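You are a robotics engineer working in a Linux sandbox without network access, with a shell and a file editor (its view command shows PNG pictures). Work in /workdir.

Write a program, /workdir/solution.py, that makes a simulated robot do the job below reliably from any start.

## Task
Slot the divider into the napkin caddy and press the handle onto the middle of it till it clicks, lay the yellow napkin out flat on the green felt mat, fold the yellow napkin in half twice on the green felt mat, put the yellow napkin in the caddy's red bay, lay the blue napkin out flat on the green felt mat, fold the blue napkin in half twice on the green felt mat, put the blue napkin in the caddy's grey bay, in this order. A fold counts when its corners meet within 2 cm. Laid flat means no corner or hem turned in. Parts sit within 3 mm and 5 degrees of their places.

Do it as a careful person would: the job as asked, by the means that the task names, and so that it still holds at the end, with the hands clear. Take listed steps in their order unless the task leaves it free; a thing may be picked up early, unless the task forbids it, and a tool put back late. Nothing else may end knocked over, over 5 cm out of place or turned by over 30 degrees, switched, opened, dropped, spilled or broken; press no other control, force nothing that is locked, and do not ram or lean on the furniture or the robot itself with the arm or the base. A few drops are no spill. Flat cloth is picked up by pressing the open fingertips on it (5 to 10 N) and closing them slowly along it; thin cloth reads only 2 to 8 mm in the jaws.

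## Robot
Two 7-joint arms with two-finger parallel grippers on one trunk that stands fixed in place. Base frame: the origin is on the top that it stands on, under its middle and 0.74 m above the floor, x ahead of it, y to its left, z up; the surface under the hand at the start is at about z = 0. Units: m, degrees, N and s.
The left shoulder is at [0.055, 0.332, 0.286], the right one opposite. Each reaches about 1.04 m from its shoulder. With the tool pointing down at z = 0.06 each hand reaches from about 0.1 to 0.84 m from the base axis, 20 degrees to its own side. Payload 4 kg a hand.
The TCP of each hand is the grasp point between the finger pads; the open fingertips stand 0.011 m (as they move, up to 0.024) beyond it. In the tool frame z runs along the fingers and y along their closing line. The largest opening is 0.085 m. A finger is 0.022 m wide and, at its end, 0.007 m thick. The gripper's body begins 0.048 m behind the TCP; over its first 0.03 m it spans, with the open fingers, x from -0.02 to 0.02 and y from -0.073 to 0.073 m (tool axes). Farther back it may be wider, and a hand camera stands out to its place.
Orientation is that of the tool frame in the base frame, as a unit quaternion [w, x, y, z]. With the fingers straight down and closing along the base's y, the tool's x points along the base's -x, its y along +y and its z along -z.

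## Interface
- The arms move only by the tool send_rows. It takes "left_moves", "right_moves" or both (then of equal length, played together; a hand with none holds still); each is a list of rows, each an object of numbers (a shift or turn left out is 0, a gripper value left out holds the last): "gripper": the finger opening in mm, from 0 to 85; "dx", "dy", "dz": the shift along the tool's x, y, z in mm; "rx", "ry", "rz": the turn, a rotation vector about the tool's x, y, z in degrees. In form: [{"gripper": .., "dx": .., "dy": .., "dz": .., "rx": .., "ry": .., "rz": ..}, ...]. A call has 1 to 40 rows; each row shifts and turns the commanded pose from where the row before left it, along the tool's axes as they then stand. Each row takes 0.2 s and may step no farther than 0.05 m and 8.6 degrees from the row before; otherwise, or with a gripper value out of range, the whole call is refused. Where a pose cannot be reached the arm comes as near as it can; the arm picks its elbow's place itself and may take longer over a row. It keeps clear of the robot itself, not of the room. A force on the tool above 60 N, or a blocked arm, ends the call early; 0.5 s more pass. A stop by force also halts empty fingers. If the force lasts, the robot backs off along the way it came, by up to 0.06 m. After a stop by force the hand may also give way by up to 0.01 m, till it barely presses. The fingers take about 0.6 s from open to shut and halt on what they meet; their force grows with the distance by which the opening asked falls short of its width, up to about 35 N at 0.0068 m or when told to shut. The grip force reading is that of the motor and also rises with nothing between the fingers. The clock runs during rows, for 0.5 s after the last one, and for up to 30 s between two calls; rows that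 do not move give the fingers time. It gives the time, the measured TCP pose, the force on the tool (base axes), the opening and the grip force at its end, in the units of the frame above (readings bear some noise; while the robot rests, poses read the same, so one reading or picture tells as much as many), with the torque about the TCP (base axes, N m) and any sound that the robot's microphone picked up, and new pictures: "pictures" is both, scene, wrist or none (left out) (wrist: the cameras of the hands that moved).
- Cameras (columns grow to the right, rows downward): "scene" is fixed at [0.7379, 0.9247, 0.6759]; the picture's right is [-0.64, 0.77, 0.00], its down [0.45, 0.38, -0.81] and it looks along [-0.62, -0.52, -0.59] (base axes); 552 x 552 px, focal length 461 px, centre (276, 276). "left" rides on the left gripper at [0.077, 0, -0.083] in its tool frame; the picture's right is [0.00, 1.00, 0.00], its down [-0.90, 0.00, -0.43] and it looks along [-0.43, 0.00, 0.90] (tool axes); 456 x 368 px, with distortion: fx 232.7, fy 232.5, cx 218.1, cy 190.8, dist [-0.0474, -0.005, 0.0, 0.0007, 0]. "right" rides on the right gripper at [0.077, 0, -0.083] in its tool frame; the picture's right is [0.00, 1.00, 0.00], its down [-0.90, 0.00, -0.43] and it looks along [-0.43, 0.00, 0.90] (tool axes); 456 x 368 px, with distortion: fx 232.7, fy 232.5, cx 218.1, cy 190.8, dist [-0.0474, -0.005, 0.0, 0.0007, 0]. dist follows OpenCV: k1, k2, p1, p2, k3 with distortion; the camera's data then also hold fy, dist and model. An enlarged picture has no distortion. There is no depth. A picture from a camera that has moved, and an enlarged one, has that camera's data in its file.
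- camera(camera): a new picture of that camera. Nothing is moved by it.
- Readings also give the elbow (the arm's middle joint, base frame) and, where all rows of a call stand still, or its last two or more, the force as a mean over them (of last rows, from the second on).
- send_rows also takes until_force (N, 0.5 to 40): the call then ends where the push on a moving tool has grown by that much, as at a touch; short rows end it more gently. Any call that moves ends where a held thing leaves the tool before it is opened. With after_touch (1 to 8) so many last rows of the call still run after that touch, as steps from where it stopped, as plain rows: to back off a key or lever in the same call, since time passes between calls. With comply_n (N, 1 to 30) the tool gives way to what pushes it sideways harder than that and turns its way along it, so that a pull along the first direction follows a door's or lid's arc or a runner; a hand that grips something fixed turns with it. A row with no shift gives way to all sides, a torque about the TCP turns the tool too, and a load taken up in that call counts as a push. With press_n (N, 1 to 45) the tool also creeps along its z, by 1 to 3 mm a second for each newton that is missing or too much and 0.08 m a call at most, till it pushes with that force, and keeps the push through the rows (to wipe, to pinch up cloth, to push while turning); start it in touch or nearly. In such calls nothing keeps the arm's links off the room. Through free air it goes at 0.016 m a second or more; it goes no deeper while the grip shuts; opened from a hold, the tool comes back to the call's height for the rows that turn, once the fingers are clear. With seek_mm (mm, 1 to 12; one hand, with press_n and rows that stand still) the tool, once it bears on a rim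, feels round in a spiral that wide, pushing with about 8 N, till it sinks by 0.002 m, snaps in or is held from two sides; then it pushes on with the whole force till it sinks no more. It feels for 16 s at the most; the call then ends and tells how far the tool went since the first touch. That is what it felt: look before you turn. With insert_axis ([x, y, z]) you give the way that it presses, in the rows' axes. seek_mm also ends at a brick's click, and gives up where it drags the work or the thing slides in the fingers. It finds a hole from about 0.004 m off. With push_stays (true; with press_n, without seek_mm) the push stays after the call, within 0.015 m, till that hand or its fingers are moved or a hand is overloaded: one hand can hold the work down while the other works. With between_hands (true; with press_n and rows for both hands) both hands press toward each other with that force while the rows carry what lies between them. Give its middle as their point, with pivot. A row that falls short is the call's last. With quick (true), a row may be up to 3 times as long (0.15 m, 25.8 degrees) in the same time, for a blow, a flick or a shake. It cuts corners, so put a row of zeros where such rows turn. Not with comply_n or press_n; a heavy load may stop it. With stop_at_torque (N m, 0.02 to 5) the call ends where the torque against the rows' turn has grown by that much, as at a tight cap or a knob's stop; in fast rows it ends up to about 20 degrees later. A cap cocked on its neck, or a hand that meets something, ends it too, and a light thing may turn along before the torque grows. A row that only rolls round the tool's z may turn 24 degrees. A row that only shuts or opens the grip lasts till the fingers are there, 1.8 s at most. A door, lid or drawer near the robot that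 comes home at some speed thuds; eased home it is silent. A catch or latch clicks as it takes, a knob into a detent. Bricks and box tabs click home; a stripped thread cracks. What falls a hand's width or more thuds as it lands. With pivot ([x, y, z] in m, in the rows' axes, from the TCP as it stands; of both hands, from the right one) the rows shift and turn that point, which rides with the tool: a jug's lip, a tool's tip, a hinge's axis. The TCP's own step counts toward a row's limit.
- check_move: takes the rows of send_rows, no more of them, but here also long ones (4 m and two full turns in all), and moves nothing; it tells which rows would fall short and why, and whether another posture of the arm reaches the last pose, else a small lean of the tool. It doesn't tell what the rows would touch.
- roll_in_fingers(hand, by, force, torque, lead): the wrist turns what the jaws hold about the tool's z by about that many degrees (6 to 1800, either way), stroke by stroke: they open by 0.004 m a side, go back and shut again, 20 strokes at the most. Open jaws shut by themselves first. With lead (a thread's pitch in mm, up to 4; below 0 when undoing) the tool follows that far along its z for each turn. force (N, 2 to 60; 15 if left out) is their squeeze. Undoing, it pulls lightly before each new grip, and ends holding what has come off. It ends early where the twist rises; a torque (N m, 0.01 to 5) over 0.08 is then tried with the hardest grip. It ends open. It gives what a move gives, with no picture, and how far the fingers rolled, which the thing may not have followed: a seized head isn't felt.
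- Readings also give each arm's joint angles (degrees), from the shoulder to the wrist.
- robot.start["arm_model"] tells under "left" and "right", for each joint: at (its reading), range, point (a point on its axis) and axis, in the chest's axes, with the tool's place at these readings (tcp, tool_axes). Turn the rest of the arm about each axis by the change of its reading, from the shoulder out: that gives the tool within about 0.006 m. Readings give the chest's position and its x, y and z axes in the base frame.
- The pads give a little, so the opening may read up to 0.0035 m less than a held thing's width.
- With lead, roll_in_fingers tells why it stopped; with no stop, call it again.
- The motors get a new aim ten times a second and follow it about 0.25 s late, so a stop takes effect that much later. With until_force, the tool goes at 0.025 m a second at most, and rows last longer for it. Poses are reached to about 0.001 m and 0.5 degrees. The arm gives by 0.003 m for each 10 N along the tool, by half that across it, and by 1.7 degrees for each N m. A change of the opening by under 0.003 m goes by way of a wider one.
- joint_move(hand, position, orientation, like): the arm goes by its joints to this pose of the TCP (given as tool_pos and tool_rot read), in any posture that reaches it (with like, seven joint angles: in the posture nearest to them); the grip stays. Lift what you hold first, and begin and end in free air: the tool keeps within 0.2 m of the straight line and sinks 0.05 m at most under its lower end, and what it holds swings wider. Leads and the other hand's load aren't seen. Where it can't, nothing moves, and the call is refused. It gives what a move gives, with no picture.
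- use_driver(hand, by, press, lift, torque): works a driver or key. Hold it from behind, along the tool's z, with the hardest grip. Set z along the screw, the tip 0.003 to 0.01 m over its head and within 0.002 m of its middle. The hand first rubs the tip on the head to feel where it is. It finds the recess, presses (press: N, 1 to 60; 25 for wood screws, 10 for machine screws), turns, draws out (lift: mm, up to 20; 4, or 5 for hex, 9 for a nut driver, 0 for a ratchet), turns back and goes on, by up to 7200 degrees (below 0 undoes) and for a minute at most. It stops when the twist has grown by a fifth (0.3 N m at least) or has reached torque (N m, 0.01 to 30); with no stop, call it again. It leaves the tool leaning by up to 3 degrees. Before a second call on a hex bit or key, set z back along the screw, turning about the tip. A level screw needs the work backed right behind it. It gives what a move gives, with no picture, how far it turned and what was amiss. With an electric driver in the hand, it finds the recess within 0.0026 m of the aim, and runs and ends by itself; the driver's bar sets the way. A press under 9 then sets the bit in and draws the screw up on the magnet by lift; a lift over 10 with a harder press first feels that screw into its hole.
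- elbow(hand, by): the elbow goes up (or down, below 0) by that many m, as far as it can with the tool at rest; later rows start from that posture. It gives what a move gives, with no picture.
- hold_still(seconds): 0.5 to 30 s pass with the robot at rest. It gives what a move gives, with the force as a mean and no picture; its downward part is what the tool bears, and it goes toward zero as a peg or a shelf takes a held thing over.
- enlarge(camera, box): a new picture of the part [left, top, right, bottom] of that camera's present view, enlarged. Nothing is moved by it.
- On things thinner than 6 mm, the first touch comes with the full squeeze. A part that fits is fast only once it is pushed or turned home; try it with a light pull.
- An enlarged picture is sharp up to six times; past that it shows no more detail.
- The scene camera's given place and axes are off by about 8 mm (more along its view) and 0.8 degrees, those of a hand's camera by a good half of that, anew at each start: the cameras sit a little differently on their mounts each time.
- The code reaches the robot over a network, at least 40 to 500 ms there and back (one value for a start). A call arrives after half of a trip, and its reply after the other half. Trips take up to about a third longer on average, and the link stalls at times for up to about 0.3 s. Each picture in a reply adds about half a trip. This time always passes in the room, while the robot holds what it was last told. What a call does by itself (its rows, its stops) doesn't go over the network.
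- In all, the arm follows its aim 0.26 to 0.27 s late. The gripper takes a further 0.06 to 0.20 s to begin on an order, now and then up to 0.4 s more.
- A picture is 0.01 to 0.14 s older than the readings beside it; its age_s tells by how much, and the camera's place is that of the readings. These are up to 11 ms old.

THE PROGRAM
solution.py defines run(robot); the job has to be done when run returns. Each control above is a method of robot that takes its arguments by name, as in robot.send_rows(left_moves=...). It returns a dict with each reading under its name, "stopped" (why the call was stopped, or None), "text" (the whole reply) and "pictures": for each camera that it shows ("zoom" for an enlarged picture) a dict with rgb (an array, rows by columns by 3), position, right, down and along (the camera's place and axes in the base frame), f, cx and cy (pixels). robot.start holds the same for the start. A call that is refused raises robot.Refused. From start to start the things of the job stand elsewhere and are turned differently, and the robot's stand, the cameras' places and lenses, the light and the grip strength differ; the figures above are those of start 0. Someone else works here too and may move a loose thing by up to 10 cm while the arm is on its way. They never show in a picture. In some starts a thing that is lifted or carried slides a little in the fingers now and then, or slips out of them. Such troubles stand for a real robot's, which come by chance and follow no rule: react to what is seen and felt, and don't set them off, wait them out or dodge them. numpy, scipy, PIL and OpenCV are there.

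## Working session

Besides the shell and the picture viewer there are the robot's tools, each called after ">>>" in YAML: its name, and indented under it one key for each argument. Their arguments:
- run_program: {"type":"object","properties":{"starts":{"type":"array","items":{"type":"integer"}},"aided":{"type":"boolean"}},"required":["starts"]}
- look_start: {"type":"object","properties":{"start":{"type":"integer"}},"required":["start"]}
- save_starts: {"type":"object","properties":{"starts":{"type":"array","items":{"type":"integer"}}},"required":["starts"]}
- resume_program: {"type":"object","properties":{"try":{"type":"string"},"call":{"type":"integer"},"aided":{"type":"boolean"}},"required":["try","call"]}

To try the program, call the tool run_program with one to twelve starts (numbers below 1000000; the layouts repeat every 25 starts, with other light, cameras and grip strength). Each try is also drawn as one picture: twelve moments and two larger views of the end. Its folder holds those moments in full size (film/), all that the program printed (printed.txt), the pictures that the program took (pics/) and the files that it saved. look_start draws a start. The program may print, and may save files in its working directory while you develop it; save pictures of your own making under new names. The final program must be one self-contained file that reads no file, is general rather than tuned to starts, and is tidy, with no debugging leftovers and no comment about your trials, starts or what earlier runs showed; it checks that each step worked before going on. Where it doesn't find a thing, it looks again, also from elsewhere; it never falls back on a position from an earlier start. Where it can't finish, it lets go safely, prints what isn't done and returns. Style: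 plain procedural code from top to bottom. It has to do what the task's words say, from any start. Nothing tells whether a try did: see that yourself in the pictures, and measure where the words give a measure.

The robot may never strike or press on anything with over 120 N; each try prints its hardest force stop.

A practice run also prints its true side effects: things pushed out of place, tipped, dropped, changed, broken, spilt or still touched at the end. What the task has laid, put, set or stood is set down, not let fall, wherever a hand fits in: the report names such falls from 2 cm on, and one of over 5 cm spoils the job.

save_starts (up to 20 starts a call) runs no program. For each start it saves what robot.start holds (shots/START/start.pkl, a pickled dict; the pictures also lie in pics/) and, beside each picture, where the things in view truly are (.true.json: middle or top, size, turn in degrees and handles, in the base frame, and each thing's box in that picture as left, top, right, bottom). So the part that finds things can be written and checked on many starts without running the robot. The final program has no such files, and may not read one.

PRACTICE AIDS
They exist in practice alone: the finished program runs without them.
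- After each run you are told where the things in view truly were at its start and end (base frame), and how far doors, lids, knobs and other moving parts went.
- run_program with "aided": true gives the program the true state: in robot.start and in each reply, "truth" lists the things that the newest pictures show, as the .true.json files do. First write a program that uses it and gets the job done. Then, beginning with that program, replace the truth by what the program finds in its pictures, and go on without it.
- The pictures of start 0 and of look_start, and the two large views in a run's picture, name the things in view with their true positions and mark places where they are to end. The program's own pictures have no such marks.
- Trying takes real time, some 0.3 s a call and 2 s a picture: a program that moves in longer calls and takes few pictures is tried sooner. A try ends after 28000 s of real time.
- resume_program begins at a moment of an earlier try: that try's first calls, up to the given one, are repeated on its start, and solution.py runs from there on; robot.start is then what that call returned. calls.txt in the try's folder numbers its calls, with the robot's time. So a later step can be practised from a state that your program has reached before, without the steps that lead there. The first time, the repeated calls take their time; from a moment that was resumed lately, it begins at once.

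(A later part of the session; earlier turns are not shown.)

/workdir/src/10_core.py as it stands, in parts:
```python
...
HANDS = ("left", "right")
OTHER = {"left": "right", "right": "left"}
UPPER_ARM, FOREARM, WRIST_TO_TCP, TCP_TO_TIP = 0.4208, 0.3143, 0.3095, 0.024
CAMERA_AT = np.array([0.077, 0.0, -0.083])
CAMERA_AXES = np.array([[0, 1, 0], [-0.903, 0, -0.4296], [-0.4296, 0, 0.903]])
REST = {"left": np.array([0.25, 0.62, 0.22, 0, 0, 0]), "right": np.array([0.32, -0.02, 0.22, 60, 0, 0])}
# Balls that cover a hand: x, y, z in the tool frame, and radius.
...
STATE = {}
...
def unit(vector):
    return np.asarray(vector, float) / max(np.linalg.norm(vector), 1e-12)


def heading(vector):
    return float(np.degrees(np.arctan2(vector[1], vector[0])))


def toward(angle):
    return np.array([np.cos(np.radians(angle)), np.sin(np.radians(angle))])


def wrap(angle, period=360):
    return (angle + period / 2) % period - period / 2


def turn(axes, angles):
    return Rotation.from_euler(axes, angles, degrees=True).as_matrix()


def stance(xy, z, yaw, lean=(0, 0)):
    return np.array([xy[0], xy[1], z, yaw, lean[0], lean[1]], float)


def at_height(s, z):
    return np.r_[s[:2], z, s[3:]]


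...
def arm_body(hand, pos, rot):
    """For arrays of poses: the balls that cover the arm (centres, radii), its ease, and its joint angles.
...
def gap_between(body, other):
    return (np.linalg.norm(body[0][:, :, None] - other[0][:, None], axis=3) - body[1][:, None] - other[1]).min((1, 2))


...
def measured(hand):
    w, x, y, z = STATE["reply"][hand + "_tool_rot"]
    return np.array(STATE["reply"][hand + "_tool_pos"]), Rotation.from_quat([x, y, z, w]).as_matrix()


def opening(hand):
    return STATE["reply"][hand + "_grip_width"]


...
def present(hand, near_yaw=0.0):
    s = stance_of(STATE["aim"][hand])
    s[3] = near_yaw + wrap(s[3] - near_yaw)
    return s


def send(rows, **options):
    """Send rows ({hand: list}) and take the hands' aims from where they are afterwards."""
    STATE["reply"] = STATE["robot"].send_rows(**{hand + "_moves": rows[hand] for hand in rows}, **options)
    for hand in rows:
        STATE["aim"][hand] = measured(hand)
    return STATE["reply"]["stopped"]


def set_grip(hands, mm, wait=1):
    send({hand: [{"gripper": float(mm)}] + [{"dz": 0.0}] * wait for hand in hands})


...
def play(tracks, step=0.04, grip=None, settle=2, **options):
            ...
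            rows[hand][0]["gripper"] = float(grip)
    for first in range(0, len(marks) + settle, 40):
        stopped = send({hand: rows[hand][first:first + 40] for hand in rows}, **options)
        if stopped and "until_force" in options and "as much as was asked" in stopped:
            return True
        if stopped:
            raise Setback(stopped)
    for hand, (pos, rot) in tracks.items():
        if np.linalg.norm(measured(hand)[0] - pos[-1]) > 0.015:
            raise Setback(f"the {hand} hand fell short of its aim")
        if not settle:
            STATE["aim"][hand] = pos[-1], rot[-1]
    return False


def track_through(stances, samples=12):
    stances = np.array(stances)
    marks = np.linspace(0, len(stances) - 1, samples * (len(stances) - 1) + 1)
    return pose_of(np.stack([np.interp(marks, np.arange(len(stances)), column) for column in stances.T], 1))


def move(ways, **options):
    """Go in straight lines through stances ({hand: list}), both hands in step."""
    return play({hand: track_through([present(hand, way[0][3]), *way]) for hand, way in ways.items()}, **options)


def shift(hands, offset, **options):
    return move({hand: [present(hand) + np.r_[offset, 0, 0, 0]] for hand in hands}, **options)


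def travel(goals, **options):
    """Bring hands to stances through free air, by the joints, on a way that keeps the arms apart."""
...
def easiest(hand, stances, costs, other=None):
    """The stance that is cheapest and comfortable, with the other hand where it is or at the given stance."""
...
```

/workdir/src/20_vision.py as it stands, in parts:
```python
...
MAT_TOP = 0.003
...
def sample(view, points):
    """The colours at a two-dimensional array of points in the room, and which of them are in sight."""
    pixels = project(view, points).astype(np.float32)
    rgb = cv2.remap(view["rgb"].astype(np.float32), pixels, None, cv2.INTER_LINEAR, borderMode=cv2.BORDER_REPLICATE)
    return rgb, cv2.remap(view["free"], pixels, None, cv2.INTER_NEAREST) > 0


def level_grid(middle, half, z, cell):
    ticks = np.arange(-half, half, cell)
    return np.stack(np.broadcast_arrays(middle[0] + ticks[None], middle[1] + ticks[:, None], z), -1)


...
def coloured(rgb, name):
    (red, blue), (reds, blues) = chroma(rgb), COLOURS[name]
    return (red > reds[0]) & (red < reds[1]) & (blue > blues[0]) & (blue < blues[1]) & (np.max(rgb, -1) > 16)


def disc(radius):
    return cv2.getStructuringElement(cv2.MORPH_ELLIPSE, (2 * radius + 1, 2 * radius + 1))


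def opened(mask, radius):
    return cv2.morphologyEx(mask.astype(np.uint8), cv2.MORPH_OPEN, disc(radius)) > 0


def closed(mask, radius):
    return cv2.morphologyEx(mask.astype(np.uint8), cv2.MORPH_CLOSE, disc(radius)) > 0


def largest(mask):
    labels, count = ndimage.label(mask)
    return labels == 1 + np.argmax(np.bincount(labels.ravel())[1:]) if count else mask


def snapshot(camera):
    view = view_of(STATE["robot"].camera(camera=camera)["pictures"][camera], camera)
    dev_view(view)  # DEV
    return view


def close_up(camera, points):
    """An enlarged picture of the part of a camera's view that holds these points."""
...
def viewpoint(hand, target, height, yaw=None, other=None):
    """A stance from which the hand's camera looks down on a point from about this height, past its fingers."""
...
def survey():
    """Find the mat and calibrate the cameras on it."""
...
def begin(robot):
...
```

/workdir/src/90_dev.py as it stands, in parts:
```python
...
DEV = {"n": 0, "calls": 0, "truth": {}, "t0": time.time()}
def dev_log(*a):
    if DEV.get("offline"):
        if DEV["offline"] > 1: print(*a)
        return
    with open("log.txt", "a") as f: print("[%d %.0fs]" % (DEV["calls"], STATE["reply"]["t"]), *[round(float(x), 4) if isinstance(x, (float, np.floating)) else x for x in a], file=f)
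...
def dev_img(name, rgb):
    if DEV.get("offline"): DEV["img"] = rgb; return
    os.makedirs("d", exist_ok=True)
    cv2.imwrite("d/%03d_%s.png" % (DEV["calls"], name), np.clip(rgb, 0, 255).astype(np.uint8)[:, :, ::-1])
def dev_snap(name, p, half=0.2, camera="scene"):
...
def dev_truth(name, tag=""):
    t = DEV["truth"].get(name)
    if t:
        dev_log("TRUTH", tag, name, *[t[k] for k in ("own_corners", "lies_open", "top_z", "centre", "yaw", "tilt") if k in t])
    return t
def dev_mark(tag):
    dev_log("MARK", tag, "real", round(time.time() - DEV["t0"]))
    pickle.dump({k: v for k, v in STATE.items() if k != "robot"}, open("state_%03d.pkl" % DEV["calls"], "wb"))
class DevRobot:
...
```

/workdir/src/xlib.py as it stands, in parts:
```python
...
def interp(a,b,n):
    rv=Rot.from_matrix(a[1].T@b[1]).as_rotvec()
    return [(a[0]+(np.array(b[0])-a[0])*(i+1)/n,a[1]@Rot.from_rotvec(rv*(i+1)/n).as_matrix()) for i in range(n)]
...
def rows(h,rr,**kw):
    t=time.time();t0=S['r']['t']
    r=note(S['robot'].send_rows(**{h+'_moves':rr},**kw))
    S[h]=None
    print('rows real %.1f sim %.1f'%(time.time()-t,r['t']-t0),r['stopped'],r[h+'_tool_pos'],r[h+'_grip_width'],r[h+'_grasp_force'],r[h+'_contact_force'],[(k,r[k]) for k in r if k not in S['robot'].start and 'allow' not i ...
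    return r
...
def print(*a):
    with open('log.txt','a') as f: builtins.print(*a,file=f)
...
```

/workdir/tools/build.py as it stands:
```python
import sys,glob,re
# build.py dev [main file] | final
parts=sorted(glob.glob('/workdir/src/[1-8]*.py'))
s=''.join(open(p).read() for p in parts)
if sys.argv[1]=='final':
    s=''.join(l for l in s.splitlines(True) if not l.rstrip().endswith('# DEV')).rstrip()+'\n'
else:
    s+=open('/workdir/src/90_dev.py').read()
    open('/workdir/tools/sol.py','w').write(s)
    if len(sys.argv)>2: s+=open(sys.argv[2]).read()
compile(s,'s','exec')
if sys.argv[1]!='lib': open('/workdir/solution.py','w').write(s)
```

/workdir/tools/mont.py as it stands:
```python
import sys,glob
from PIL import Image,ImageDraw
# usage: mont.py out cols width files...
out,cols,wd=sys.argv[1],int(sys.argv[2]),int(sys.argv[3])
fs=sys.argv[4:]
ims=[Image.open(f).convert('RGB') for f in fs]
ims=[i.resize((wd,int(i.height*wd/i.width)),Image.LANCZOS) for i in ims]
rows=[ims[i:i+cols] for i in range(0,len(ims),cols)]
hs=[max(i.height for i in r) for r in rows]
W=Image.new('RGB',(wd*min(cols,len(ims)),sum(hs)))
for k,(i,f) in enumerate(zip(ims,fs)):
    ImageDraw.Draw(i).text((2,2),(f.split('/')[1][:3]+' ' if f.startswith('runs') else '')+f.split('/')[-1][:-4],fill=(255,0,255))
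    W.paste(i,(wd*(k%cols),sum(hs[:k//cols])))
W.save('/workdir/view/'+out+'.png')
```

```bash
cd /workdir; python3 - <<'E'
s=open('src/10_core.py').read()
s=s.replace('''REST = {"left": np.array([0.25, 0.62, 0.22, 0, 0, 0])''','''REST = {"left": np.array([0.2, 0.72, 0.22, 0, 0, 0])''')
s=s.replace('''    """Send rows ({hand: list}) and take the hands' aims from where they are afterwards."""
    STATE["reply"] = STATE["robot"].send_rows(**{hand + "_moves": rows[hand] for hand in rows}, **options)
    for hand in rows:
        STATE["aim"][hand] = measured(hand)
''','''    """Send rows ({hand: list}). After a stop or a press, the hands' aims are where they have got to."""
    STATE["reply"] = STATE["robot"].send_rows(**{hand + "_moves": rows[hand] for hand in rows}, **options)
    if STATE["reply"]["stopped"] or "press_n" in options:
        for hand in rows:
            pos, rot = measured(hand)
            STATE["aim"][hand] = pos - rot @ (GIVE * (STATE["reply"][hand + "_contact_force"] @ rot)), rot
''')
s=s.replace('''        if not settle:
            STATE["aim"][hand] = pos[-1], rot[-1]
''','''        p, r = measured(hand)
        trust = 0.3 if settle else 0.0
        STATE["aim"][hand] = pos[-1] + trust * (p - pos[-1]), rot[-1] @ (Rotation.from_matrix(rot[-1].T @ r) ** trust).as_matrix()
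''')
s=s.replace("> 0.015:\n            raise","> (0.012 if settle else 0.025):\n            raise")
s=s.replace('CAMERA_AT =','GIVE = np.array([0.00015, 0.00015, 0.0003])\nCAMERA_AT =',1)
open('src/10_core.py','w').write(s)
E
cat > src/50_cloth.py <<'E'
# ---------------------------------------------------------------- seeing a napkin

CELL = 0.001


def napkin_in(view, colour, middle, half=0.3, z=MAT_TOP + 0.002):
    """The napkin as seen from above: picture, mask and outline (anticlockwise, a point each mm), or None."""
    grid = level_grid(middle, half, z, CELL)
    rgb, seen = sample(view, grid)
    smooth = cv2.GaussianBlur(rgb, (0, 0), 0.8)
    dyed = opened(coloured(smooth, colour) & seen, 1)
    body = largest(opened(closed(dyed, 5), 3))
    if body.sum() < 600:
        return None
    felt = opened(coloured(smooth, "felt") & seen, 2)
    near = cv2.dilate(body.astype(np.uint8), disc(8)) > 0
    mask = closed(dyed & near, 5)
    if felt.sum() > 500:
        inside = (np.abs((grid[..., :2] - STATE["mat"][:2]) @ turn("z", STATE["mat"][2])[:2, :2]) < STATE["mat"][3:] / 2 - 0.004).all(-1)
        stripes = inside & near & seen & (smooth[..., 0] > 1.7 * np.median(smooth[felt][:, 0]))
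        mask = (mask & ~inside) | closed((dyed & near) | stripes, 2)
    mask = ndimage.binary_fill_holes(largest(opened(mask, 1)))
    contour = max(cv2.findContours(mask.astype(np.uint8), cv2.RETR_EXTERNAL, cv2.CHAIN_APPROX_NONE)[0], key=len)[::-1, 0]
    line = ndimage.gaussian_filter1d(grid[contour[:, 1], contour[:, 0], :2], 1.2, axis=0, mode="wrap")
    run_ = np.r_[0, np.cumsum(np.linalg.norm(np.diff(line, axis=0), axis=1))]
    outline = np.stack([np.interp(np.arange(0, run_[-1], CELL), run_, c) for c in line.T], 1)
    hidden = cv2.erode(seen.astype(np.uint8), disc(3), borderValue=0) == 0
    return {"rgb": rgb, "mask": mask, "origin": grid[0, 0, :2], "outline": outline, "middle": grid[mask][:, :2].mean(0),
            "area": mask.sum() * CELL ** 2, "hidden": hidden, "whole": (mask & hidden).sum() < 12, "eye": view["pos"]}


def cell_of(napkin, xy):
    return np.clip(np.round((np.asarray(xy) - napkin["origin"]) / CELL).astype(int), 0, len(napkin["mask"]) - 1)


def tips_of(napkin):
    """The outline's convex points, each with its place, its angle, and the directions of its two sides."""
    line = napkin["outline"]

    def bend(span):
        ahead, behind = np.roll(line, -span, 0) - line, line - np.roll(line, span, 0)
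        return wrap(np.degrees(np.arctan2(ahead[:, 1], ahead[:, 0]) - np.arctan2(behind[:, 1], behind[:, 0])))

    sharp = bend(6) + bend(16)
    tips = []
    for i in np.flatnonzero((sharp == ndimage.maximum_filter1d(sharp, 21, mode="wrap")) & (sharp > 55)):
        sides = [unit(line[(i + 24 * way) % len(line)] - line[(i + 4 * way) % len(line)]) for way in (1, -1)]
        column, row = cell_of(napkin, line[i])
        if not napkin["hidden"][row, column]:
            tips.append({"at": line[i], "index": i, "sides": sides, "inward": unit(sides[0] + sides[1]), "sharp": sharp[i],
                         "angle": np.degrees(np.arccos(np.clip(sides[0] @ sides[1], -1, 1)))})
    return tips


def look_at_napkin(colour, near):
    """Look down on the napkin, which is expected near a point, with the hand that is better placed."""
    hand = "left" if near[1] > 0.27 else "right"
    travel({hand: viewpoint(hand, near, 0.46 if hand == "left" else 0.36, other=REST[OTHER[hand]]), OTHER[hand]: REST[OTHER[hand]]}, grip=85, settle=3)
    napkin = napkin_in(snapshot(hand), colour, near)
    low, high = napkin["outline"].min(0) - 0.02, napkin["outline"].max(0) + 0.02
    return napkin_in(close_up(hand, [[x, y, 0] for x in (low[0], high[0]) for y in (low[1], high[1])]), colour, napkin["middle"])


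# ---------------------------------------------------------------- handling cloth

SIDE = 0.25
PINCH_MM = 30


def pinch_stance(xy, yaw, lean):
    """Fingertips on the table at a point, leaning about the closing line so that both touch."""
    edge = 0.009 * np.clip(lean / 10, -1, 1)
    return stance(xy + edge * np.cos(np.radians(lean)) * toward(yaw), MAT_TOP + abs(edge * np.sin(np.radians(lean))), yaw, lean * toward(yaw))


def pinch(stances, width=PINCH_MM, press=6):
    """Press the open fingertips on the cloth and shut them along it."""
    move({hand: [s + [0, 0, 0.012, 0, 0, 0]] for hand, s in stances.items()}, step=0.02, grip=width)
    send({hand: [{"dz": 0.0}] * 4 for hand in stances}, press_n=press)
    send({hand: [{"gripper": width * k / 6, "dz": 0.01} for k in range(5, -1, -1)] + [{"dz": 0.01}] * 3 for hand in stances}, press_n=press)


def let_go(hands, mm=35):
    set_grip(hands, mm)
    shift(hands, (0, 0, 0.07), step=0.02, settle=0)


def plan_pair(first, second, hold):
    """Which hand pinches which point and how: the two ways (lists of stances) from the table to holding it up."""
    plans = []
    for points in ({"left": first, "right": second}, {"left": second, "right": first}):
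        line = points["left"] - points["right"]
        swing, middle, half = wrap(90 - heading(line)), (first + second) / 2, np.linalg.norm(line) / 2
        options = {}
        for hand, sign in (("left", 1), ("right", -1)):
            ways, costs = [], []
            for flip in (0, 180):
                for twist in (0, 20, -20, 40, -40, 65, -65):
                    for lean in (0, 12, -12, 22, -22, 32, -32, 42, -42):
                        a = pinch_stance(points[hand], heading(line) + flip + twist, lean)
                        b = stance(hold + [0, sign * half], 0.27, heading(line) + flip + swing, (0, -20) if hand == "left" else (10, 30))
                        way = [a, at_height(a, 0.08)]
                        for k in (0.25, 0.5, 0.75, 1):
                            way.append(way[1] + k * (b - way[1]))
                            way[-1][:2] = middle + k * (hold - middle) + sign * half * toward(heading(line) + k * swing)
                            way[-1][2] = 0.08 + 0.19 * min(1, 2 * k)
                        ways.append(way)
                        costs.append((twist / 40) ** 2 + (lean / 40) ** 2 + 0.5 * ((flip == 0) == (hand == "left")))
            options[hand] = []
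            for i in np.argsort(costs):
                body = arm_body(hand, *track_through(ways[i], 2))
                if body[2].min() > 0.1 and np.abs(np.diff(body[3], axis=0)).max() < 90:
                    options[hand].append((costs[i] + 2 * max(0, 1 - body[2].min()), ways[i], body))
            options[hand].sort(key=lambda option: option[0])
        pairs = sorted(((a, b) for a in options["left"][:30] for b in options["right"][:30]), key=lambda p: p[0][0] + p[1][0])
        for left, right in pairs:
            if gap_between(left[2], right[2]).min() > 0.018:
                plans.append((left[0] + right[0] + abs(swing) / 120, {"left": left[1], "right": right[1]}))
                break
    return min(plans, key=lambda plan: plan[0]) if plans else None


def stretch():
    """Draw the hands apart till the cloth between them is taut; gives their distance."""
    span = present("left")[1] - present("right")[1]
    more = (0.37 - span) / 2
    taut = move({"left": [present("left") + [0, more, 0, 0, 0, 0]], "right": [present("right") - [0, more, 0, 0, 0, 0]]}, step=0.003, until_force=2.5)
    dev_log("stretch", span, taut, present("left")[1] - present("right")[1], opening("left"), opening("right"))  # DEV
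    return present("left")[1] - present("right")[1]


def lay_down(end_x, middle_y, depth):
    """Lower the hanging cloth while drawing it toward the robot, so that it trails out flat."""
    half = (present("left")[1] - present("right")[1]) / 2 - 0.002
    ways = {}
    for hand, sign in (("left", 1), ("right", -1)):
        now, y, options = present(hand), middle_y + sign * half, []
        for twist in (0, 20, -20, 40, -40):
            for lean in (0, 10, 20, 30, 40):
                for forward in (0, 10, 20):
                    top = np.r_[end_x + depth + 0.05, y, depth + 0.02, now[3:]]
                    end = stance((end_x, y), MAT_TOP + 0.008, now[3] + twist, (-forward, -sign * lean))
                    options.append(((twist / 30) ** 2 + ((lean - 15) / 25) ** 2 + (forward / 20) ** 2, [top, end + [0.035, 0, 0.012, 0, 0, 0], end]))
        scored = [(cost + 3 * max(0, 1 - ease) + 100 * (ease < 0), way) for cost, way in options for ease in [arm_body(hand, *track_through([now, *way], 4))[2].min()]]
        best = min(scored, key=lambda entry: entry[0])
        dev_log("lay", hand, best[0], best[1][-1])  # DEV
        ways[hand] = best[1]
    move({hand: way[:1] for hand, way in ways.items()}, step=0.02, settle=4)
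    dev_snap("hang", [end_x + depth, middle_y, 0.14], 0.2)  # DEV
    move({hand: way[1:] for hand, way in ways.items()}, step=0.025)
    dev_snap("laid", [end_x + 0.1, middle_y, 0.03], 0.2)  # DEV
    let_go(HANDS)


def drag_onto_mat(point, inward):
    """Lift the napkin by one point and trail it out across the mat."""
    options = [(pinch_stance(point, heading(inward) + twist, lean), (wrap(twist, 180) / 60) ** 2 + (lean / 30) ** 2)
               for twist in range(0, 360, 20) for lean in (0, 12, -12, 24, -24, 36, -36)]
    grasp = easiest("right", *zip(*options), REST["left"])
    travel({"right": at_height(grasp, 0.1), "left": REST["left"]}, grip=PINCH_MM)
    pinch({"right": grasp})
    x, y = STATE["mat"][0] + 0.07, STATE["mat"][1]
    shift(["right"], (0, 0, 0.15), settle=0)
    travel({"right": stance((x, 0.25), 0.36, 80, (10, 30))}, settle=0)
    move({"right": [stance((x, 0.52), 0.35, 80, (18, 58))]}, step=0.03, settle=3)
    move({"right": [stance((x, 0.21), 0.03, 80, (0, 10)), stance((x, 0.18), 0.012, 80, (0, 10))]}, step=0.03)
    let_go(["right"])


E
cat >> src/90_dev.py <<'E'
def dev_napkin(name, nap, colour, picks=(), tips=None, truth=None):
    im = np.clip(nap["rgb"] * 1.4, 0, 255).astype(np.uint8).copy()
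    px = lambda p: tuple(int(v) for v in cell_of(nap, np.asarray(p)[:2]))
    for p in nap["outline"][::4]: im[px(p)[::-1]] = (255, 255, 255)
    for t in tips if tips is not None else tips_of(nap):
        cv2.circle(im, px(t["at"]), 2, (0, 255, 255), 1)
        cv2.putText(im, "%d" % (100 * t["score"] if "score" in t else t["angle"]), px(t["at"] - 0.018 * t["inward"] + [-0.008, 0.004]), 0, 0.38, (0, 255, 255))
    t = (truth or DEV["truth"]).get(colour + " napkin")
    for i, c in enumerate(t["own_corners"] if t else []):
        cv2.circle(im, px(c), 4, (255, 0, 0), 1); cv2.putText(im, str(i), px(np.array(c) + [0.005, -0.003, 0]), 0, 0.45, (255, 0, 0))
    for p in picks: cv2.drawMarker(im, px(p), (255, 0, 255), cv2.MARKER_TILTED_CROSS, 8, 2)
    c = np.clip(cell_of(nap, (nap["outline"].min(0) + nap["outline"].max(0)) / 2), 200, max(200, len(im) - 200))
    dev_img(name, im[c[1] - 200:c[1] + 200, c[0] - 200:c[0] + 200])
E
cat > exp/e2.py <<'E'
def run(robot):
    robot=DevRobot(robot);begin(robot);survey();dev_mark('surveyed')
    STATE['obstacles']=[(np.array(DEV['truth']['napkin caddy']['centre']),np.eye(3),np.array([0.19,0.11,0.03]))]
    colour='yellow' if int(robot.start['right_tool_pos'][2]*1e4)%2 else 'blue'
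    N=colour+' napkin'
    nap=look_at_napkin(colour,DEV['truth'][N]['centre'])
    tips=[t for t in tips_of(nap) if t['at'][0]>0.1]
    t=max(tips,key=lambda t:t['sharp']);p=t['at']+0.018*t['inward']
    dev_napkin('top',nap,colour,[p]);drag_onto_mat(p,t['inward'])
    near=(STATE['mat'][0]+0.07,0.34)
    for it in range(5):
        nap=look_at_napkin(colour,near);T=dev_truth(N);C=np.array(T['own_corners'])[:,:2];dev_log('area',nap['area'])
        tips=tips_of(nap);dev_mark('look')
        if T['lies_open']>0.96 or it==4: dev_napkin('top',nap,colour);break
        for t in tips:
            d=np.linalg.norm(C-t['at'],axis=1);t['id']=int(d.argmin()) if d.min()<0.012 else None
        P=[]
        for i,a in enumerate(tips):
            for b in tips[:i]:
                d=np.linalg.norm(a['at']-b['at'])
                if d<0.1: continue
                n=(a['id'] is not None)+(b['id'] is not None)
                P.append((n+(n==2 and (a['id']-b['id'])%2==1)+d*3,a,b))
        for sc,a,b in sorted(P,key=lambda p:-p[0]):
            pa,pb=a['at']+0.02*a['inward'],b['at']+0.02*b['inward']
            plan=plan_pair(pa,pb,np.array([0.38,0.35]))
            dev_log('plan',sc,a['id'],b['id'],plan and (plan[0],plan[1]['left'][0],plan[1]['right'][0]))
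            if plan: break
        dev_napkin('top',nap,colour,[pa,pb]);W=plan[1]
        travel({h:W[h][1] for h in HANDS},grip=PINCH_MM)
        pinch({h:W[h][0] for h in HANDS})
        move({h:W[h][1:] for h in HANDS},step=0.03)
        span=stretch();dev_truth(N,'hang')
        y=STATE['mat'][1]-0.035
        lay_down(STATE['mat'][0]-0.055 if span<0.28 else STATE['mat'][0]-0.02,y,0.25 if span<0.28 else 0.21)
        near=(STATE['mat'][0]+0.06,y)
E
python3 tools/build.py dev exp/e2.py; python3 -c "
import pickle
print([(s,int(pickle.load(open(f'shots/{s}/start.pkl','rb'))['right_tool_pos'][2]*1e4)%2) for s in range(25)])"
```

```text
[(0, 0), (1, 0), (2, 1), (3, 0), (4, 0), (5, 0), (6, 0), (7, 1), (8, 0), (9, 0), (10, 1), (11, 1), (12, 1), (13, 1), (14, 0), (15, 0), (16, 0), (17, 0), (18, 1), (19, 1), (20, 0), (21, 0), (22, 1), (23, 1), (24, 0)]
```

>>> run_program:
  starts: [2,7,11,1,9,21]
  aided: true

```text
start 2: the program crashed; ended at 47 s after 19 calls; force stops 0; side effects: none; picture: runs/012_start2/film.png
truly, at the start (base frame, m): napkin caddy middle [0.242, 0.663, 0.02], turned 90.0 degrees; caddy divider middle [0.157, 0.663, 0.044], turned 90.0 degrees; caddy handle middle [0.332, 0.664, 0.017], turned 100.0 degrees; yellow napkin middle [0.361, 0.134, 0.015], its own corners [[0.42, 0.04, 0.001], [0.43, 0.131, 0.001], [0.247, 0.202, 0.006], [0.325, 0.079, 0.001]], 31% lying open; green felt mat top [0.25, 0.375, 0.003], turned 90.0 degrees; caddy's red bay top [0.333, 0.664, 0.006], turned 90.0 degrees; blue napkin middle [0.112, 0.113, 0.019], its own corners [[0.101, 0.076, 0.001], [0.017, 0.142, 0.028], [0.082, 0.211, 0.007], [0.158, 0.114, 0.003]], 32% lying open; caddy's grey bay top [0.152, 0.663, 0.006], turned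 90.0 degrees; teal sock middle [0.27, -0.11, 0.004], its own corners (two of the hem, then the upper outer ends) [[0.413, -0.142, 0.005], [0.276, -0.044, 0.005], [0.119, -0.122, 0.006], [0.147, -0.172, 0.007]], the middle of its top edge [0.299, -0.114, 0.001], 100% lying open; teal sock middle [0.27, -0.215, 0.004], its own corners (two of the hem, then the upper outer ends) [[0.413, -0.247, 0.005], [0.276, -0.149, 0.005], [0.119, -0.227, 0.006], [0.147, -0.277, 0.007]], the middle of its top edge [0.299, -0.219, 0.001], 100% lying open
truly, at the end (base frame, m): napkin caddy middle [0.242, 0.663, 0.02], turned 90.0 degrees; caddy divider middle [0.157, 0.663, 0.044], turned 90.0 degrees; caddy handle middle [0.332, 0.664, 0.017], turned 100.0 degrees; yellow napkin middle [0.361, 0.134, 0.015], its own corners [[0.42, 0.04, 0.001], [0.43, 0.131, 0.001], [0.247, 0.202, 0.006], [0.325, 0.079, 0.001]], 31% lying open; green felt mat top [0.25, 0.375, 0.003], turned 90.0 degrees; caddy's red bay top [0.333, 0.664, 0.006], turned 90.0 degrees; blue napkin middle [0.112, 0.113, 0.019], its own corners [[0.101, 0.076, 0.001], [0.017, 0.142, 0.028], [0.082, 0.211, 0.007], [0.158, 0.114, 0.003]], 32% lying open; caddy's grey bay top [0.152, 0.663, 0.006], turned 90.0 degrees; teal sock middle [0.27, -0.11, 0.004], its own corners (two of the hem, then the upper outer ends) [[0.413, -0.142, 0.005], [0.276, -0.044, 0.005], [0.119, -0.122, 0.006], [0.147, -0.172, 0.007]], the middle of its top edge [0.299, -0.114, 0.001], 100% lying open; teal sock middle [0.27, -0.215, 0.004], its own corners (two of the hem, then the upper outer ends) [[0.413, -0.247, 0.005], [0.276, -0.149, 0.005], [0.119, -0.227, 0.006], [0.147, -0.277, 0.007]], the middle of its top edge [0.299, -0.219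, 0.001], 100% lying open
Traceback (most recent call last):
  File "solution.py", line 800, in run
    nap=look_at_napkin(colour,DEV['truth'][N]['centre'])
  File "solution.py", line 608, in look_at_napkin
    travel({hand: viewpoint(hand, near, 0.46 if hand == "left" else 0.36, other=REST[OTHER[hand]]), OTHER[hand]: REST[OTHER[hand]]}, grip=85, settle=3)
    ~~~~~~^^^^^^^^^^^^^^^^^^^^^^^^^^^^^^^^^^^^^^^^^^^^^^^^^^^^^^^^^^^^^^^^^^^^^^^^^^^^^^^^^^^^^^^^^^^^^^^^^^^^^^^^^^^^^^^^^^^^^^^^^^^^^^^^^^^^^^^^^^^^^
  File "solution.py", line 276, in travel
    play(best, **options)
    ~~~~^^^^^^^^^^^^^^^^^
  File "solution.py", line 228, in play
    raise Setback(f"the {hand} hand fell short of its aim")
<run_path>.Setback: the right hand fell short of its aim

start 7: the program ran to its end; ended at 304 s after 94 calls; force stops 0; side effects: none; picture: runs/012_start7/film.png
truly, at the start (base frame, m): napkin caddy middle [0.258, 0.663, 0.02], turned 94.0 degrees; caddy divider middle [0.173, 0.658, 0.044], turned 94.0 degrees; caddy handle middle [0.348, 0.669, 0.017], turned 104.0 degrees; yellow napkin middle [0.366, 0.165, 0.017], its own corners [[0.359, 0.057, 0.001], [0.417, 0.141, 0.001], [0.299, 0.26, 0.006], [0.309, 0.14, 0.001]], 32% lying open; green felt mat top [0.25, 0.375, 0.003], turned 90.0 degrees; caddy's red bay top [0.349, 0.669, 0.006], turned 94.0 degrees; blue napkin middle [0.119, 0.102, 0.016], its own corners [[0.093, 0.046, 0.001], [0.04, 0.152, 0.012], [0.089, 0.209, 0.004], [0.217, 0.113, 0.001]], 36% lying open; caddy's grey bay top [0.168, 0.658, 0.006], turned 94.0 degrees; teal sock middle [0.27, -0.11, 0.004], its own corners (two of the hem, then the upper outer ends) [[0.413, -0.142, 0.005], [0.276, -0.044, 0.005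], [0.119, -0.122, 0.006], [0.147, -0.172, 0.007]], the middle of its top edge [0.299, -0.114, 0.001], 100% lying open; teal sock middle [0.27, -0.215, 0.004], its own corners (two of the hem, then the upper outer ends) [[0.413, -0.247, 0.005], [0.276, -0.149, 0.005], [0.119, -0.227, 0.006], [0.147, -0.277, 0.007]], the middle of its top edge [0.299, -0.219, 0.001], 100% lying open
truly, at the end (base frame, m): napkin caddy middle [0.258, 0.663, 0.02], turned 94.0 degrees; caddy divider middle [0.173, 0.658, 0.044], turned 94.0 degrees; caddy handle middle [0.348, 0.669, 0.017], turned 104.0 degrees; yellow napkin middle [0.35, 0.177, 0.015], its own corners [[0.445, 0.124, 0.001], [0.306, 0.258, 0.01], [0.441, 0.142, 0.036], [0.226, 0.142, 0.008]], 35% lying open; green felt mat top [0.25, 0.375, 0.003], turned 90.0 degrees; caddy's red bay top [0.349, 0.669, 0.006], turned 94.0 degrees; blue napkin middle [0.119, 0.102, 0.016], its own corners [[0.093, 0.046, 0.001], [0.04, 0.152, 0.012], [0.089, 0.208, 0.004], [0.217, 0.113, 0.001]], 36% lying open; caddy's grey bay top [0.168, 0.658, 0.006], turned 94.0 degrees; teal sock middle [0.27, -0.11, 0.004], its own corners (two of the hem, then the upper outer ends) [[0.413, -0.142, 0.005], [0.276, -0.044, 0.005], [0.119, -0.122, 0.006], [0.147, -0.172, 0.007]], the middle of its top edge [0.299, -0.114, 0.001], 100% lying open; teal sock middle [0.27, -0.215, 0.004], its own corners (two of the hem, then the upper outer ends) [[0.413, -0.247, 0.005], [0.276, -0.149, 0.005], [0.119, -0.227, 0.006], [0.147, -0.277, 0.007]], the middle of its top edge [0.299, -0.219, 0.001], 100% lying open

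start 11: the program crashed; ended at 83 s after 27 calls; force stops 0; side effects: none; picture: runs/012_start11/film.png
truly, at the start (base frame, m): napkin caddy middle [0.173, 0.718, 0.02], turned 89.0 degrees; caddy divider middle [0.088, 0.719, 0.044], turned 89.0 degrees; caddy handle middle [0.263, 0.717, 0.017], turned 99.0 degrees; yellow napkin middle [0.334, 0.181, 0.016], its own corners [[0.375, 0.086, 0.001], [0.403, 0.187, 0.001], [0.222, 0.253, 0.007], [0.315, 0.1, 0.001]], 32% lying open; green felt mat top [0.2, 0.425, 0.003], turned 90.0 degrees; caddy's red bay top [0.264, 0.717, 0.006], turned 89.0 degrees; blue napkin middle [0.049, 0.144, 0.017], its own corners [[0.051, 0.111, 0.003], [-0.05, 0.148, 0.029], [0.002, 0.274, 0.001], [0.162, 0.17, 0.001]], 39% lying open; caddy's grey bay top [0.082, 0.719, 0.006], turned 89.0 degrees; teal sock middle [0.22, -0.06, 0.004], its own corners (two of the hem, then the upper outer ends) [[0.363, -0.092, 0.005], [0.226, 0.006, 0.005], [0.069, -0.072, 0.006], [0.097, -0.122, 0.007]], the middle of its top edge [0.249, -0.064, 0.001], 100% lying open; teal sock middle [0.22, -0.165, 0.004], its own corners (two of the hem, then the upper outer ends) [[0.363, -0.197, 0.005], [0.226, -0.099, 0.005], [0.069, -0.177, 0.006], [0.097, -0.227, 0.007]], the middle of its top edge [0.249, -0.169, 0.001], 100% lying open
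truly, at the end (base frame, m): napkin caddy middle [0.173, 0.718, 0.02], turned 89.0 degrees; caddy divider middle [0.088, 0.719, 0.044], turned 89.0 degrees; caddy handle middle [0.263, 0.717, 0.017], turned 99.0 degrees; yellow napkin middle [0.312, 0.189, 0.02], its own corners [[0.288, 0.114, 0.001], [0.386, 0.129, 0.001], [0.222, 0.253, 0.007], [0.342, 0.129, 0.001]], 30% lying open; green felt mat top [0.2, 0.425, 0.003], turned 90.0 degrees; caddy's red bay top [0.264, 0.717, 0.006], turned 89.0 degrees; blue napkin middle [0.049, 0.144, 0.017], its own corners [[0.051, 0.111, 0.003], [-0.05, 0.148, 0.029], [0.002, 0.274, 0.001], [0.162, 0.17, 0.001]], 39% lying open; caddy's grey bay top [0.082, 0.719, 0.006], turned 89.0 degrees; teal sock middle [0.22, -0.06, 0.004], its own corners (two of the hem, then the upper outer ends) [[0.363, -0.092, 0.005], [0.226, 0.006, 0.005], [0.069, -0.072, 0.006], [0.097, -0.122, 0.007]], the middle of its top edge [0.249, -0.064, 0.001], 100% lying open
Traceback (most recent call last):
  File "solution.py", line 803, in run
    dev_napkin('top',nap,colour,[p]);drag_onto_mat(p,t['inward'])
                                     ~~~~~~~~~~~~~^^^^^^^^^^^^^^^
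  File "solution.py", line 714, in drag_onto_mat
    travel({"right": stance((x, 0.25), 0.36, 80, (10, 30))}, settle=0)
    ~~~~~~^^^^^^^^^^^^^^^^^^^^^^^^^^^^^^^^^^^^^^^^^^^^^^^^^^^^^^^^^^^^
  File "solution.py", line 276, in travel
    play(best, **options)
    ~~~~^^^^^^^^^^^^^^^^^
  File "solution.py", line 225, in play
    raise Setback(stopped)
<run_path>.Setback: stopped in row 14 (right hand): the held thing left the tool; the commanded pose is now the measured one

start 1: the program crashed; ended at 90 s after 36 calls; force stops 0; side effects: blue napkin is still touched; picture: runs/012_start1/film.png
truly, at the start (base frame, m): napkin caddy middle [0.131, 0.664, 0.02], turned -84.0 degrees; caddy divider middle [0.215, 0.674, 0.044], turned -84.0 degrees; caddy handle middle [0.041, 0.655, 0.017], turned -74.0 degrees; yellow napkin middle [0.398, 0.154, 0.018], its own corners [[0.379, 0.054, 0.001], [0.441, 0.123, 0.001], [0.346, 0.256, 0.007], [0.353, 0.126, 0.001]], 31% lying open; green felt mat top [0.25, 0.375, 0.003], turned 90.0 degrees; caddy's red bay top [0.041, 0.654, 0.006], turned -84.0 degrees; blue napkin middle [0.13, 0.07, 0.017], its own corners [[0.137, 0.017, 0.001], [0.049, 0.093, 0.01], [0.035, 0.152, 0.002], [0.24, 0.125, 0.001]], 39% lying open; caddy's grey bay top [0.221, 0.674, 0.006], turned -84.0 degrees; teal sock middle [0.27, -0.11, 0.004], its own corners (two of the hem, then the upper outer ends) [[0.413, -0.142, 0.005], [0.276, -0.044, 0.005], [0.119, -0.122, 0.006], [0.147, -0.172, 0.007]], the middle of its top edge [0.299, -0.114, 0.001], 100% lying open; teal sock middle [0.27, -0.215, 0.004], its own corners (two of the hem, then the upper outer ends) [[0.413, -0.247, 0.005], [0.276, -0.149, 0.005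], [0.119, -0.227, 0.006], [0.147, -0.277, 0.007]], the middle of its top edge [0.299, -0.219, 0.001], 100% lying open
truly, at the end (base frame, m): napkin caddy middle [0.131, 0.664, 0.02], turned -84.0 degrees; caddy divider middle [0.215, 0.674, 0.044], turned -84.0 degrees; caddy handle middle [0.041, 0.655, 0.017], turned -74.0 degrees; yellow napkin middle [0.398, 0.146, 0.017], its own corners [[0.381, 0.054, 0.001], [0.441, 0.123, 0.001], [0.342, 0.229, 0.009], [0.364, 0.118, 0.001]], 27% lying open; green felt mat top [0.25, 0.375, 0.003], turned 90.0 degrees; caddy's red bay top [0.041, 0.654, 0.006], turned -84.0 degrees; blue napkin middle [0.31, 0.273, 0.008], its own corners [[0.389, 0.345, 0.009], [0.286, 0.436, 0.007], [0.272, 0.349, 0.004], [0.357, 0.186, 0.017]], 53% lying open; caddy's grey bay top [0.221, 0.674, 0.006], turned -84.0 degrees; teal sock middle [0.27, -0.11, 0.004], its own corners (two of the hem, then the upper outer ends) [[0.413, -0.142, 0.005], [0.276, -0.044, 0.005], [0.119, -0.122, 0.006], [0.147, -0.172, 0.007]], the middle of its top edge [0.299, -0.114, 0.001], 100% lying open
Traceback (most recent call last):
  File "solution.py", line 825, in run
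    pinch({h:W[h][0] for h in HANDS})
    ~~~~~^^^^^^^^^^^^^^^^^^^^^^^^^^^^
  File "solution.py", line 628, in pinch
    move({hand: [s + [0, 0, 0.012, 0, 0, 0]] for hand, s in stances.items()}, step=0.02, grip=width)
    ~~~~^^^^^^^^^^^^^^^^^^^^^^^^^^^^^^^^^^^^^^^^^^^^^^^^^^^^^^^^^^^^^^^^^^^^^^^^^^^^^^^^^^^^^^^^^^^^
  File "solution.py", line 243, in move
    return play({hand: track_through([present(hand, way[0][3]), *way]) for hand, way in ways.items()}, **options)
  File "solution.py", line 228, in play
    raise Setback(f"the {hand} hand fell short of its aim")
<run_path>.Setback: the left hand fell short of its aim

start 9: the program crashed; ended at 102 s after 39 calls; force stops 0; side effects: blue napkin is still touched; picture: runs/012_start9/film.png
truly, at the start (base frame, m): napkin caddy middle [0.144, 0.731, 0.02], turned 91.0 degrees; caddy divider middle [0.059, 0.729, 0.044], turned 91.0 degrees; caddy handle middle [0.234, 0.733, 0.017], turned 101.0 degrees; yellow napkin middle [0.332, 0.2, 0.017], its own corners [[0.347, 0.098, 0.001], [0.402, 0.176, 0.001], [0.246, 0.298, 0.006], [0.27, 0.15, 0.001]], 28% lying open; green felt mat top [0.2, 0.425, 0.003], turned 90.0 degrees; caddy's red bay top [0.235, 0.733, 0.006], turned 91.0 degrees; blue napkin middle [0.082, 0.12, 0.016], its own corners [[0.096, 0.099, 0.004], [-0.004, 0.131, 0.008], [0.003, 0.216, 0.001], [0.193, 0.161, 0.001]], 37% lying open; caddy's grey bay top [0.054, 0.729, 0.006], turned 91.0 degrees; teal sock middle [0.22, -0.06, 0.004], its own corners (two of the hem, then the upper outer ends) [[0.363, -0.092, 0.005], [0.226, 0.006, 0.005], [0.069, -0.072, 0.006], [0.097, -0.122, 0.007]], the middle of its top edge [0.249, -0.064, 0.001], 100% lying open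; teal sock middle [0.22, -0.165, 0.004], its own corners (two of the hem, then the upper outer ends) [[0.363, -0.197, 0.005], [0.226, -0.099, 0.005], [0.069, -0.177, 0.006], [0.097, -0.227, 0.007]], the middle of its top edge [0.249, -0.169, 0.001], 100% lying open
truly, at the end (base frame, m): napkin caddy middle [0.144, 0.731, 0.02], turned 91.0 degrees; caddy divider middle [0.059, 0.729, 0.044], turned 91.0 degrees; caddy handle middle [0.234, 0.733, 0.017], turned 101.0 degrees; yellow napkin middle [0.332, 0.2, 0.017], its own corners [[0.347, 0.098, 0.001], [0.402, 0.176, 0.001], [0.246, 0.298, 0.006], [0.274, 0.146, 0.002]], 28% lying open; green felt mat top [0.2, 0.425, 0.003], turned 90.0 degrees; caddy's red bay top [0.235, 0.733, 0.006], turned 91.0 degrees; blue napkin middle [0.081, 0.122, 0.016], its own corners [[0.097, 0.098, 0.003], [-0.009, 0.128, 0.008], [0.011, 0.221, 0.033], [0.199, 0.153, 0.001]], 35% lying open; caddy's grey bay top [0.054, 0.729, 0.006], turned 91.0 degrees; teal sock middle [0.22, -0.06, 0.004], its own corners (two of the hem, then the upper outer ends) [[0.363, -0.092, 0.005], [0.226, 0.006, 0.005], [0.069, -0.072, 0.006], [0.097, -0.122, 0.007]], the middle of its top edge [0.249, -0.064, 0.001], 100% lying open; teal sock middle [0.22, -0.165, 0.004], its own corners (two of the hem, then the upper outer ends) [[0.363, -0.197, 0.005], [0.226, -0.099, 0.005], [0.069, -0.177, 0.006], [0.097, -0.227, 0.007]], the middle of its top edge [0.249, -0.169, 0.001], 100% lying open
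Traceback (most recent call last):
  File "solution.py", line 826, in run
    move({h:W[h][1:] for h in HANDS},step=0.03)
    ~~~~^^^^^^^^^^^^^^^^^^^^^^^^^^^^^^^^^^^^^^^
  File "solution.py", line 243, in move
    return play({hand: track_through([present(hand, way[0][3]), *way]) for hand, way in ways.items()}, **options)
  File "solution.py", line 225, in play
    raise Setback(stopped)
<run_path>.Setback: stopped in row 4 (left hand): the held thing left the tool; the commanded pose is now the measured one

start 21: the program ran to its end; ended at 128 s after 49 calls; force stops 0; side effects: none; picture: runs/012_start21/film.png
truly, at the start (base frame, m): napkin caddy middle [0.238, 0.724, 0.02], turned 91.0 degrees; caddy divider middle [0.153, 0.722, 0.044], turned 91.0 degrees; caddy handle middle [0.328, 0.725, 0.017], turned 101.0 degrees; yellow napkin middle [0.391, 0.218, 0.02], its own corners [[0.366, 0.123, 0.001], [0.416, 0.196, 0.001], [0.331, 0.312, 0.006], [0.36, 0.178, 0.001]], 26% lying open; green felt mat top [0.25, 0.425, 0.003], turned 90.0 degrees; caddy's red bay top [0.328, 0.725, 0.006], turned 91.0 degrees; blue napkin middle [0.153, 0.113, 0.017], its own corners [[0.162, 0.085, 0.004], [0.069, 0.114, 0.029], [0.079, 0.203, 0.001], [0.251, 0.147, 0.001]], 33% lying open; caddy's grey bay top [0.147, 0.722, 0.006], turned 91.0 degrees; teal sock middle [0.27, -0.06, 0.004], its own corners (two of the hem, then the upper outer ends) [[0.413, -0.092, 0.005], [0.276, 0.006, 0.005], [0.119, -0.072, 0.006], [0.147, -0.122, 0.007]], the middle of its top edge [0.299, -0.064, 0.001], 100% lying open; teal sock middle [0.27, -0.165, 0.004], its own corners (two of the hem, then the upper outer ends) [[0.413, -0.197, 0.005], [0.276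, -0.099, 0.005], [0.119, -0.177, 0.006], [0.147, -0.227, 0.007]], the middle of its top edge [0.299, -0.169, 0.001], 100% lying open
truly, at the end (base frame, m): napkin caddy middle [0.238, 0.724, 0.02], turned 91.0 degrees; caddy divider middle [0.153, 0.722, 0.044], turned 91.0 degrees; caddy handle middle [0.328, 0.725, 0.017], turned 101.0 degrees; yellow napkin middle [0.3, 0.216, 0.015], its own corners [[0.383, 0.186, 0.001], [0.39, 0.258, 0.017], [0.226, 0.265, 0.008], [0.35, 0.253, 0.009]], 29% lying open; green felt mat top [0.25, 0.425, 0.003], turned 90.0 degrees; caddy's red bay top [0.328, 0.725, 0.006], turned 91.0 degrees; blue napkin middle [0.295, 0.384, 0.004], its own corners [[0.437, 0.517, 0.004], [0.196, 0.488, 0.033], [0.158, 0.256, 0.016], [0.424, 0.244, 0.004]], 98% lying open; caddy's grey bay top [0.147, 0.722, 0.006], turned 91.0 degrees; teal sock middle [0.27, -0.06, 0.004], its own corners (two of the hem, then the upper outer ends) [[0.413, -0.092, 0.005], [0.276, 0.006, 0.005], [0.119, -0.072, 0.006], [0.147, -0.122, 0.007]], the middle of its top edge [0.299, -0.064, 0.001], 100% lying open; teal sock middle [0.27, -0.165, 0.004], its own corners (two of the hem, then the upper outer ends) [[0.413, -0.197, 0.005], [0.276, -0.099, 0.005], [0.119, -0.177, 0.006], [0.147, -0.227, 0.007]], the middle of its top edge [0.299, -0.169, 0.001], 100% lying open
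```

```bash
cd /workdir; for d in runs/012*; do echo $d; grep -E "MARK|stretch|area|plan" $d/log.txt | cut -c1-70; done; sed -n 19,60p runs/012_start2/calls.log | cut -c1-260; rm -f view/a.png; python3 tools/mont.py a 6 300 runs/012*/d/*top.png
```

```text
runs/012_start1
[18 41s] MARK surveyed real 43
[34 81s] area 0.0406
[34 81s] MARK look real 133
[34 81s] plan 1.8875 1 None (0.8576738677895425, array([  0.2879,   0.
runs/012_start11
[18 49s] MARK surveyed real 47
runs/012_start2
[18 41s] MARK surveyed real 43
runs/012_start21
[18 40s] MARK surveyed real 39
[34 79s] area 0.0278
[34 79s] MARK look real 122
[34 79s] plan 3.5326 1 2 (np.float64(2.621050089328811), array([  0.23
[40 109s] stretch 0.1464 True 0.2377 0.0016 0.0032
[49 128s] area 0.0706
[49 128s] MARK look real 290
runs/012_start7
[18 46s] MARK surveyed real 51
[34 97s] area 0.0197
[34 97s] MARK look real 164
[34 97s] plan 2.8858 0 2 (0.6512085536573498, array([  0.2817,   0.470
[40 134s] stretch 0.2767 True 0.3306 0.002 0.0025
[49 152s] area 0.0339
[49 152s] MARK look real 368
[49 152s] plan 3.7888 2 1 (np.float64(1.281583021838812), array([  0.2
[55 191s] stretch 0.231 False 0.3695 0.0015 0.0
[64 208s] area 0.0182
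[64 208s] MARK look real 535
[64 208s] plan 3.7066 2 1 (np.float64(6.8461301197534725), array([  0.
[70 242s] stretch 0.2058 True 0.2443 0.0024 0.0015
[79 260s] area 0.0682
[79 260s] MARK look real 711
[79 260s] plan 3.8095 0 3 (0.041172954618933964, array([  0.4165,   0.
[85 286s] stretch 0.2382 False 0.3705 0.0 0.002
[94 303s] area 0.0246
[94 303s] MARK look real 837
runs/012_start9
[18 41s] MARK surveyed real 42
[34 82s] area 0.0274
[34 82s] MARK look real 98
[34 82s] plan 3.6017 2 3 (3.4009218974110222, array([  0.1729,   0.156
```

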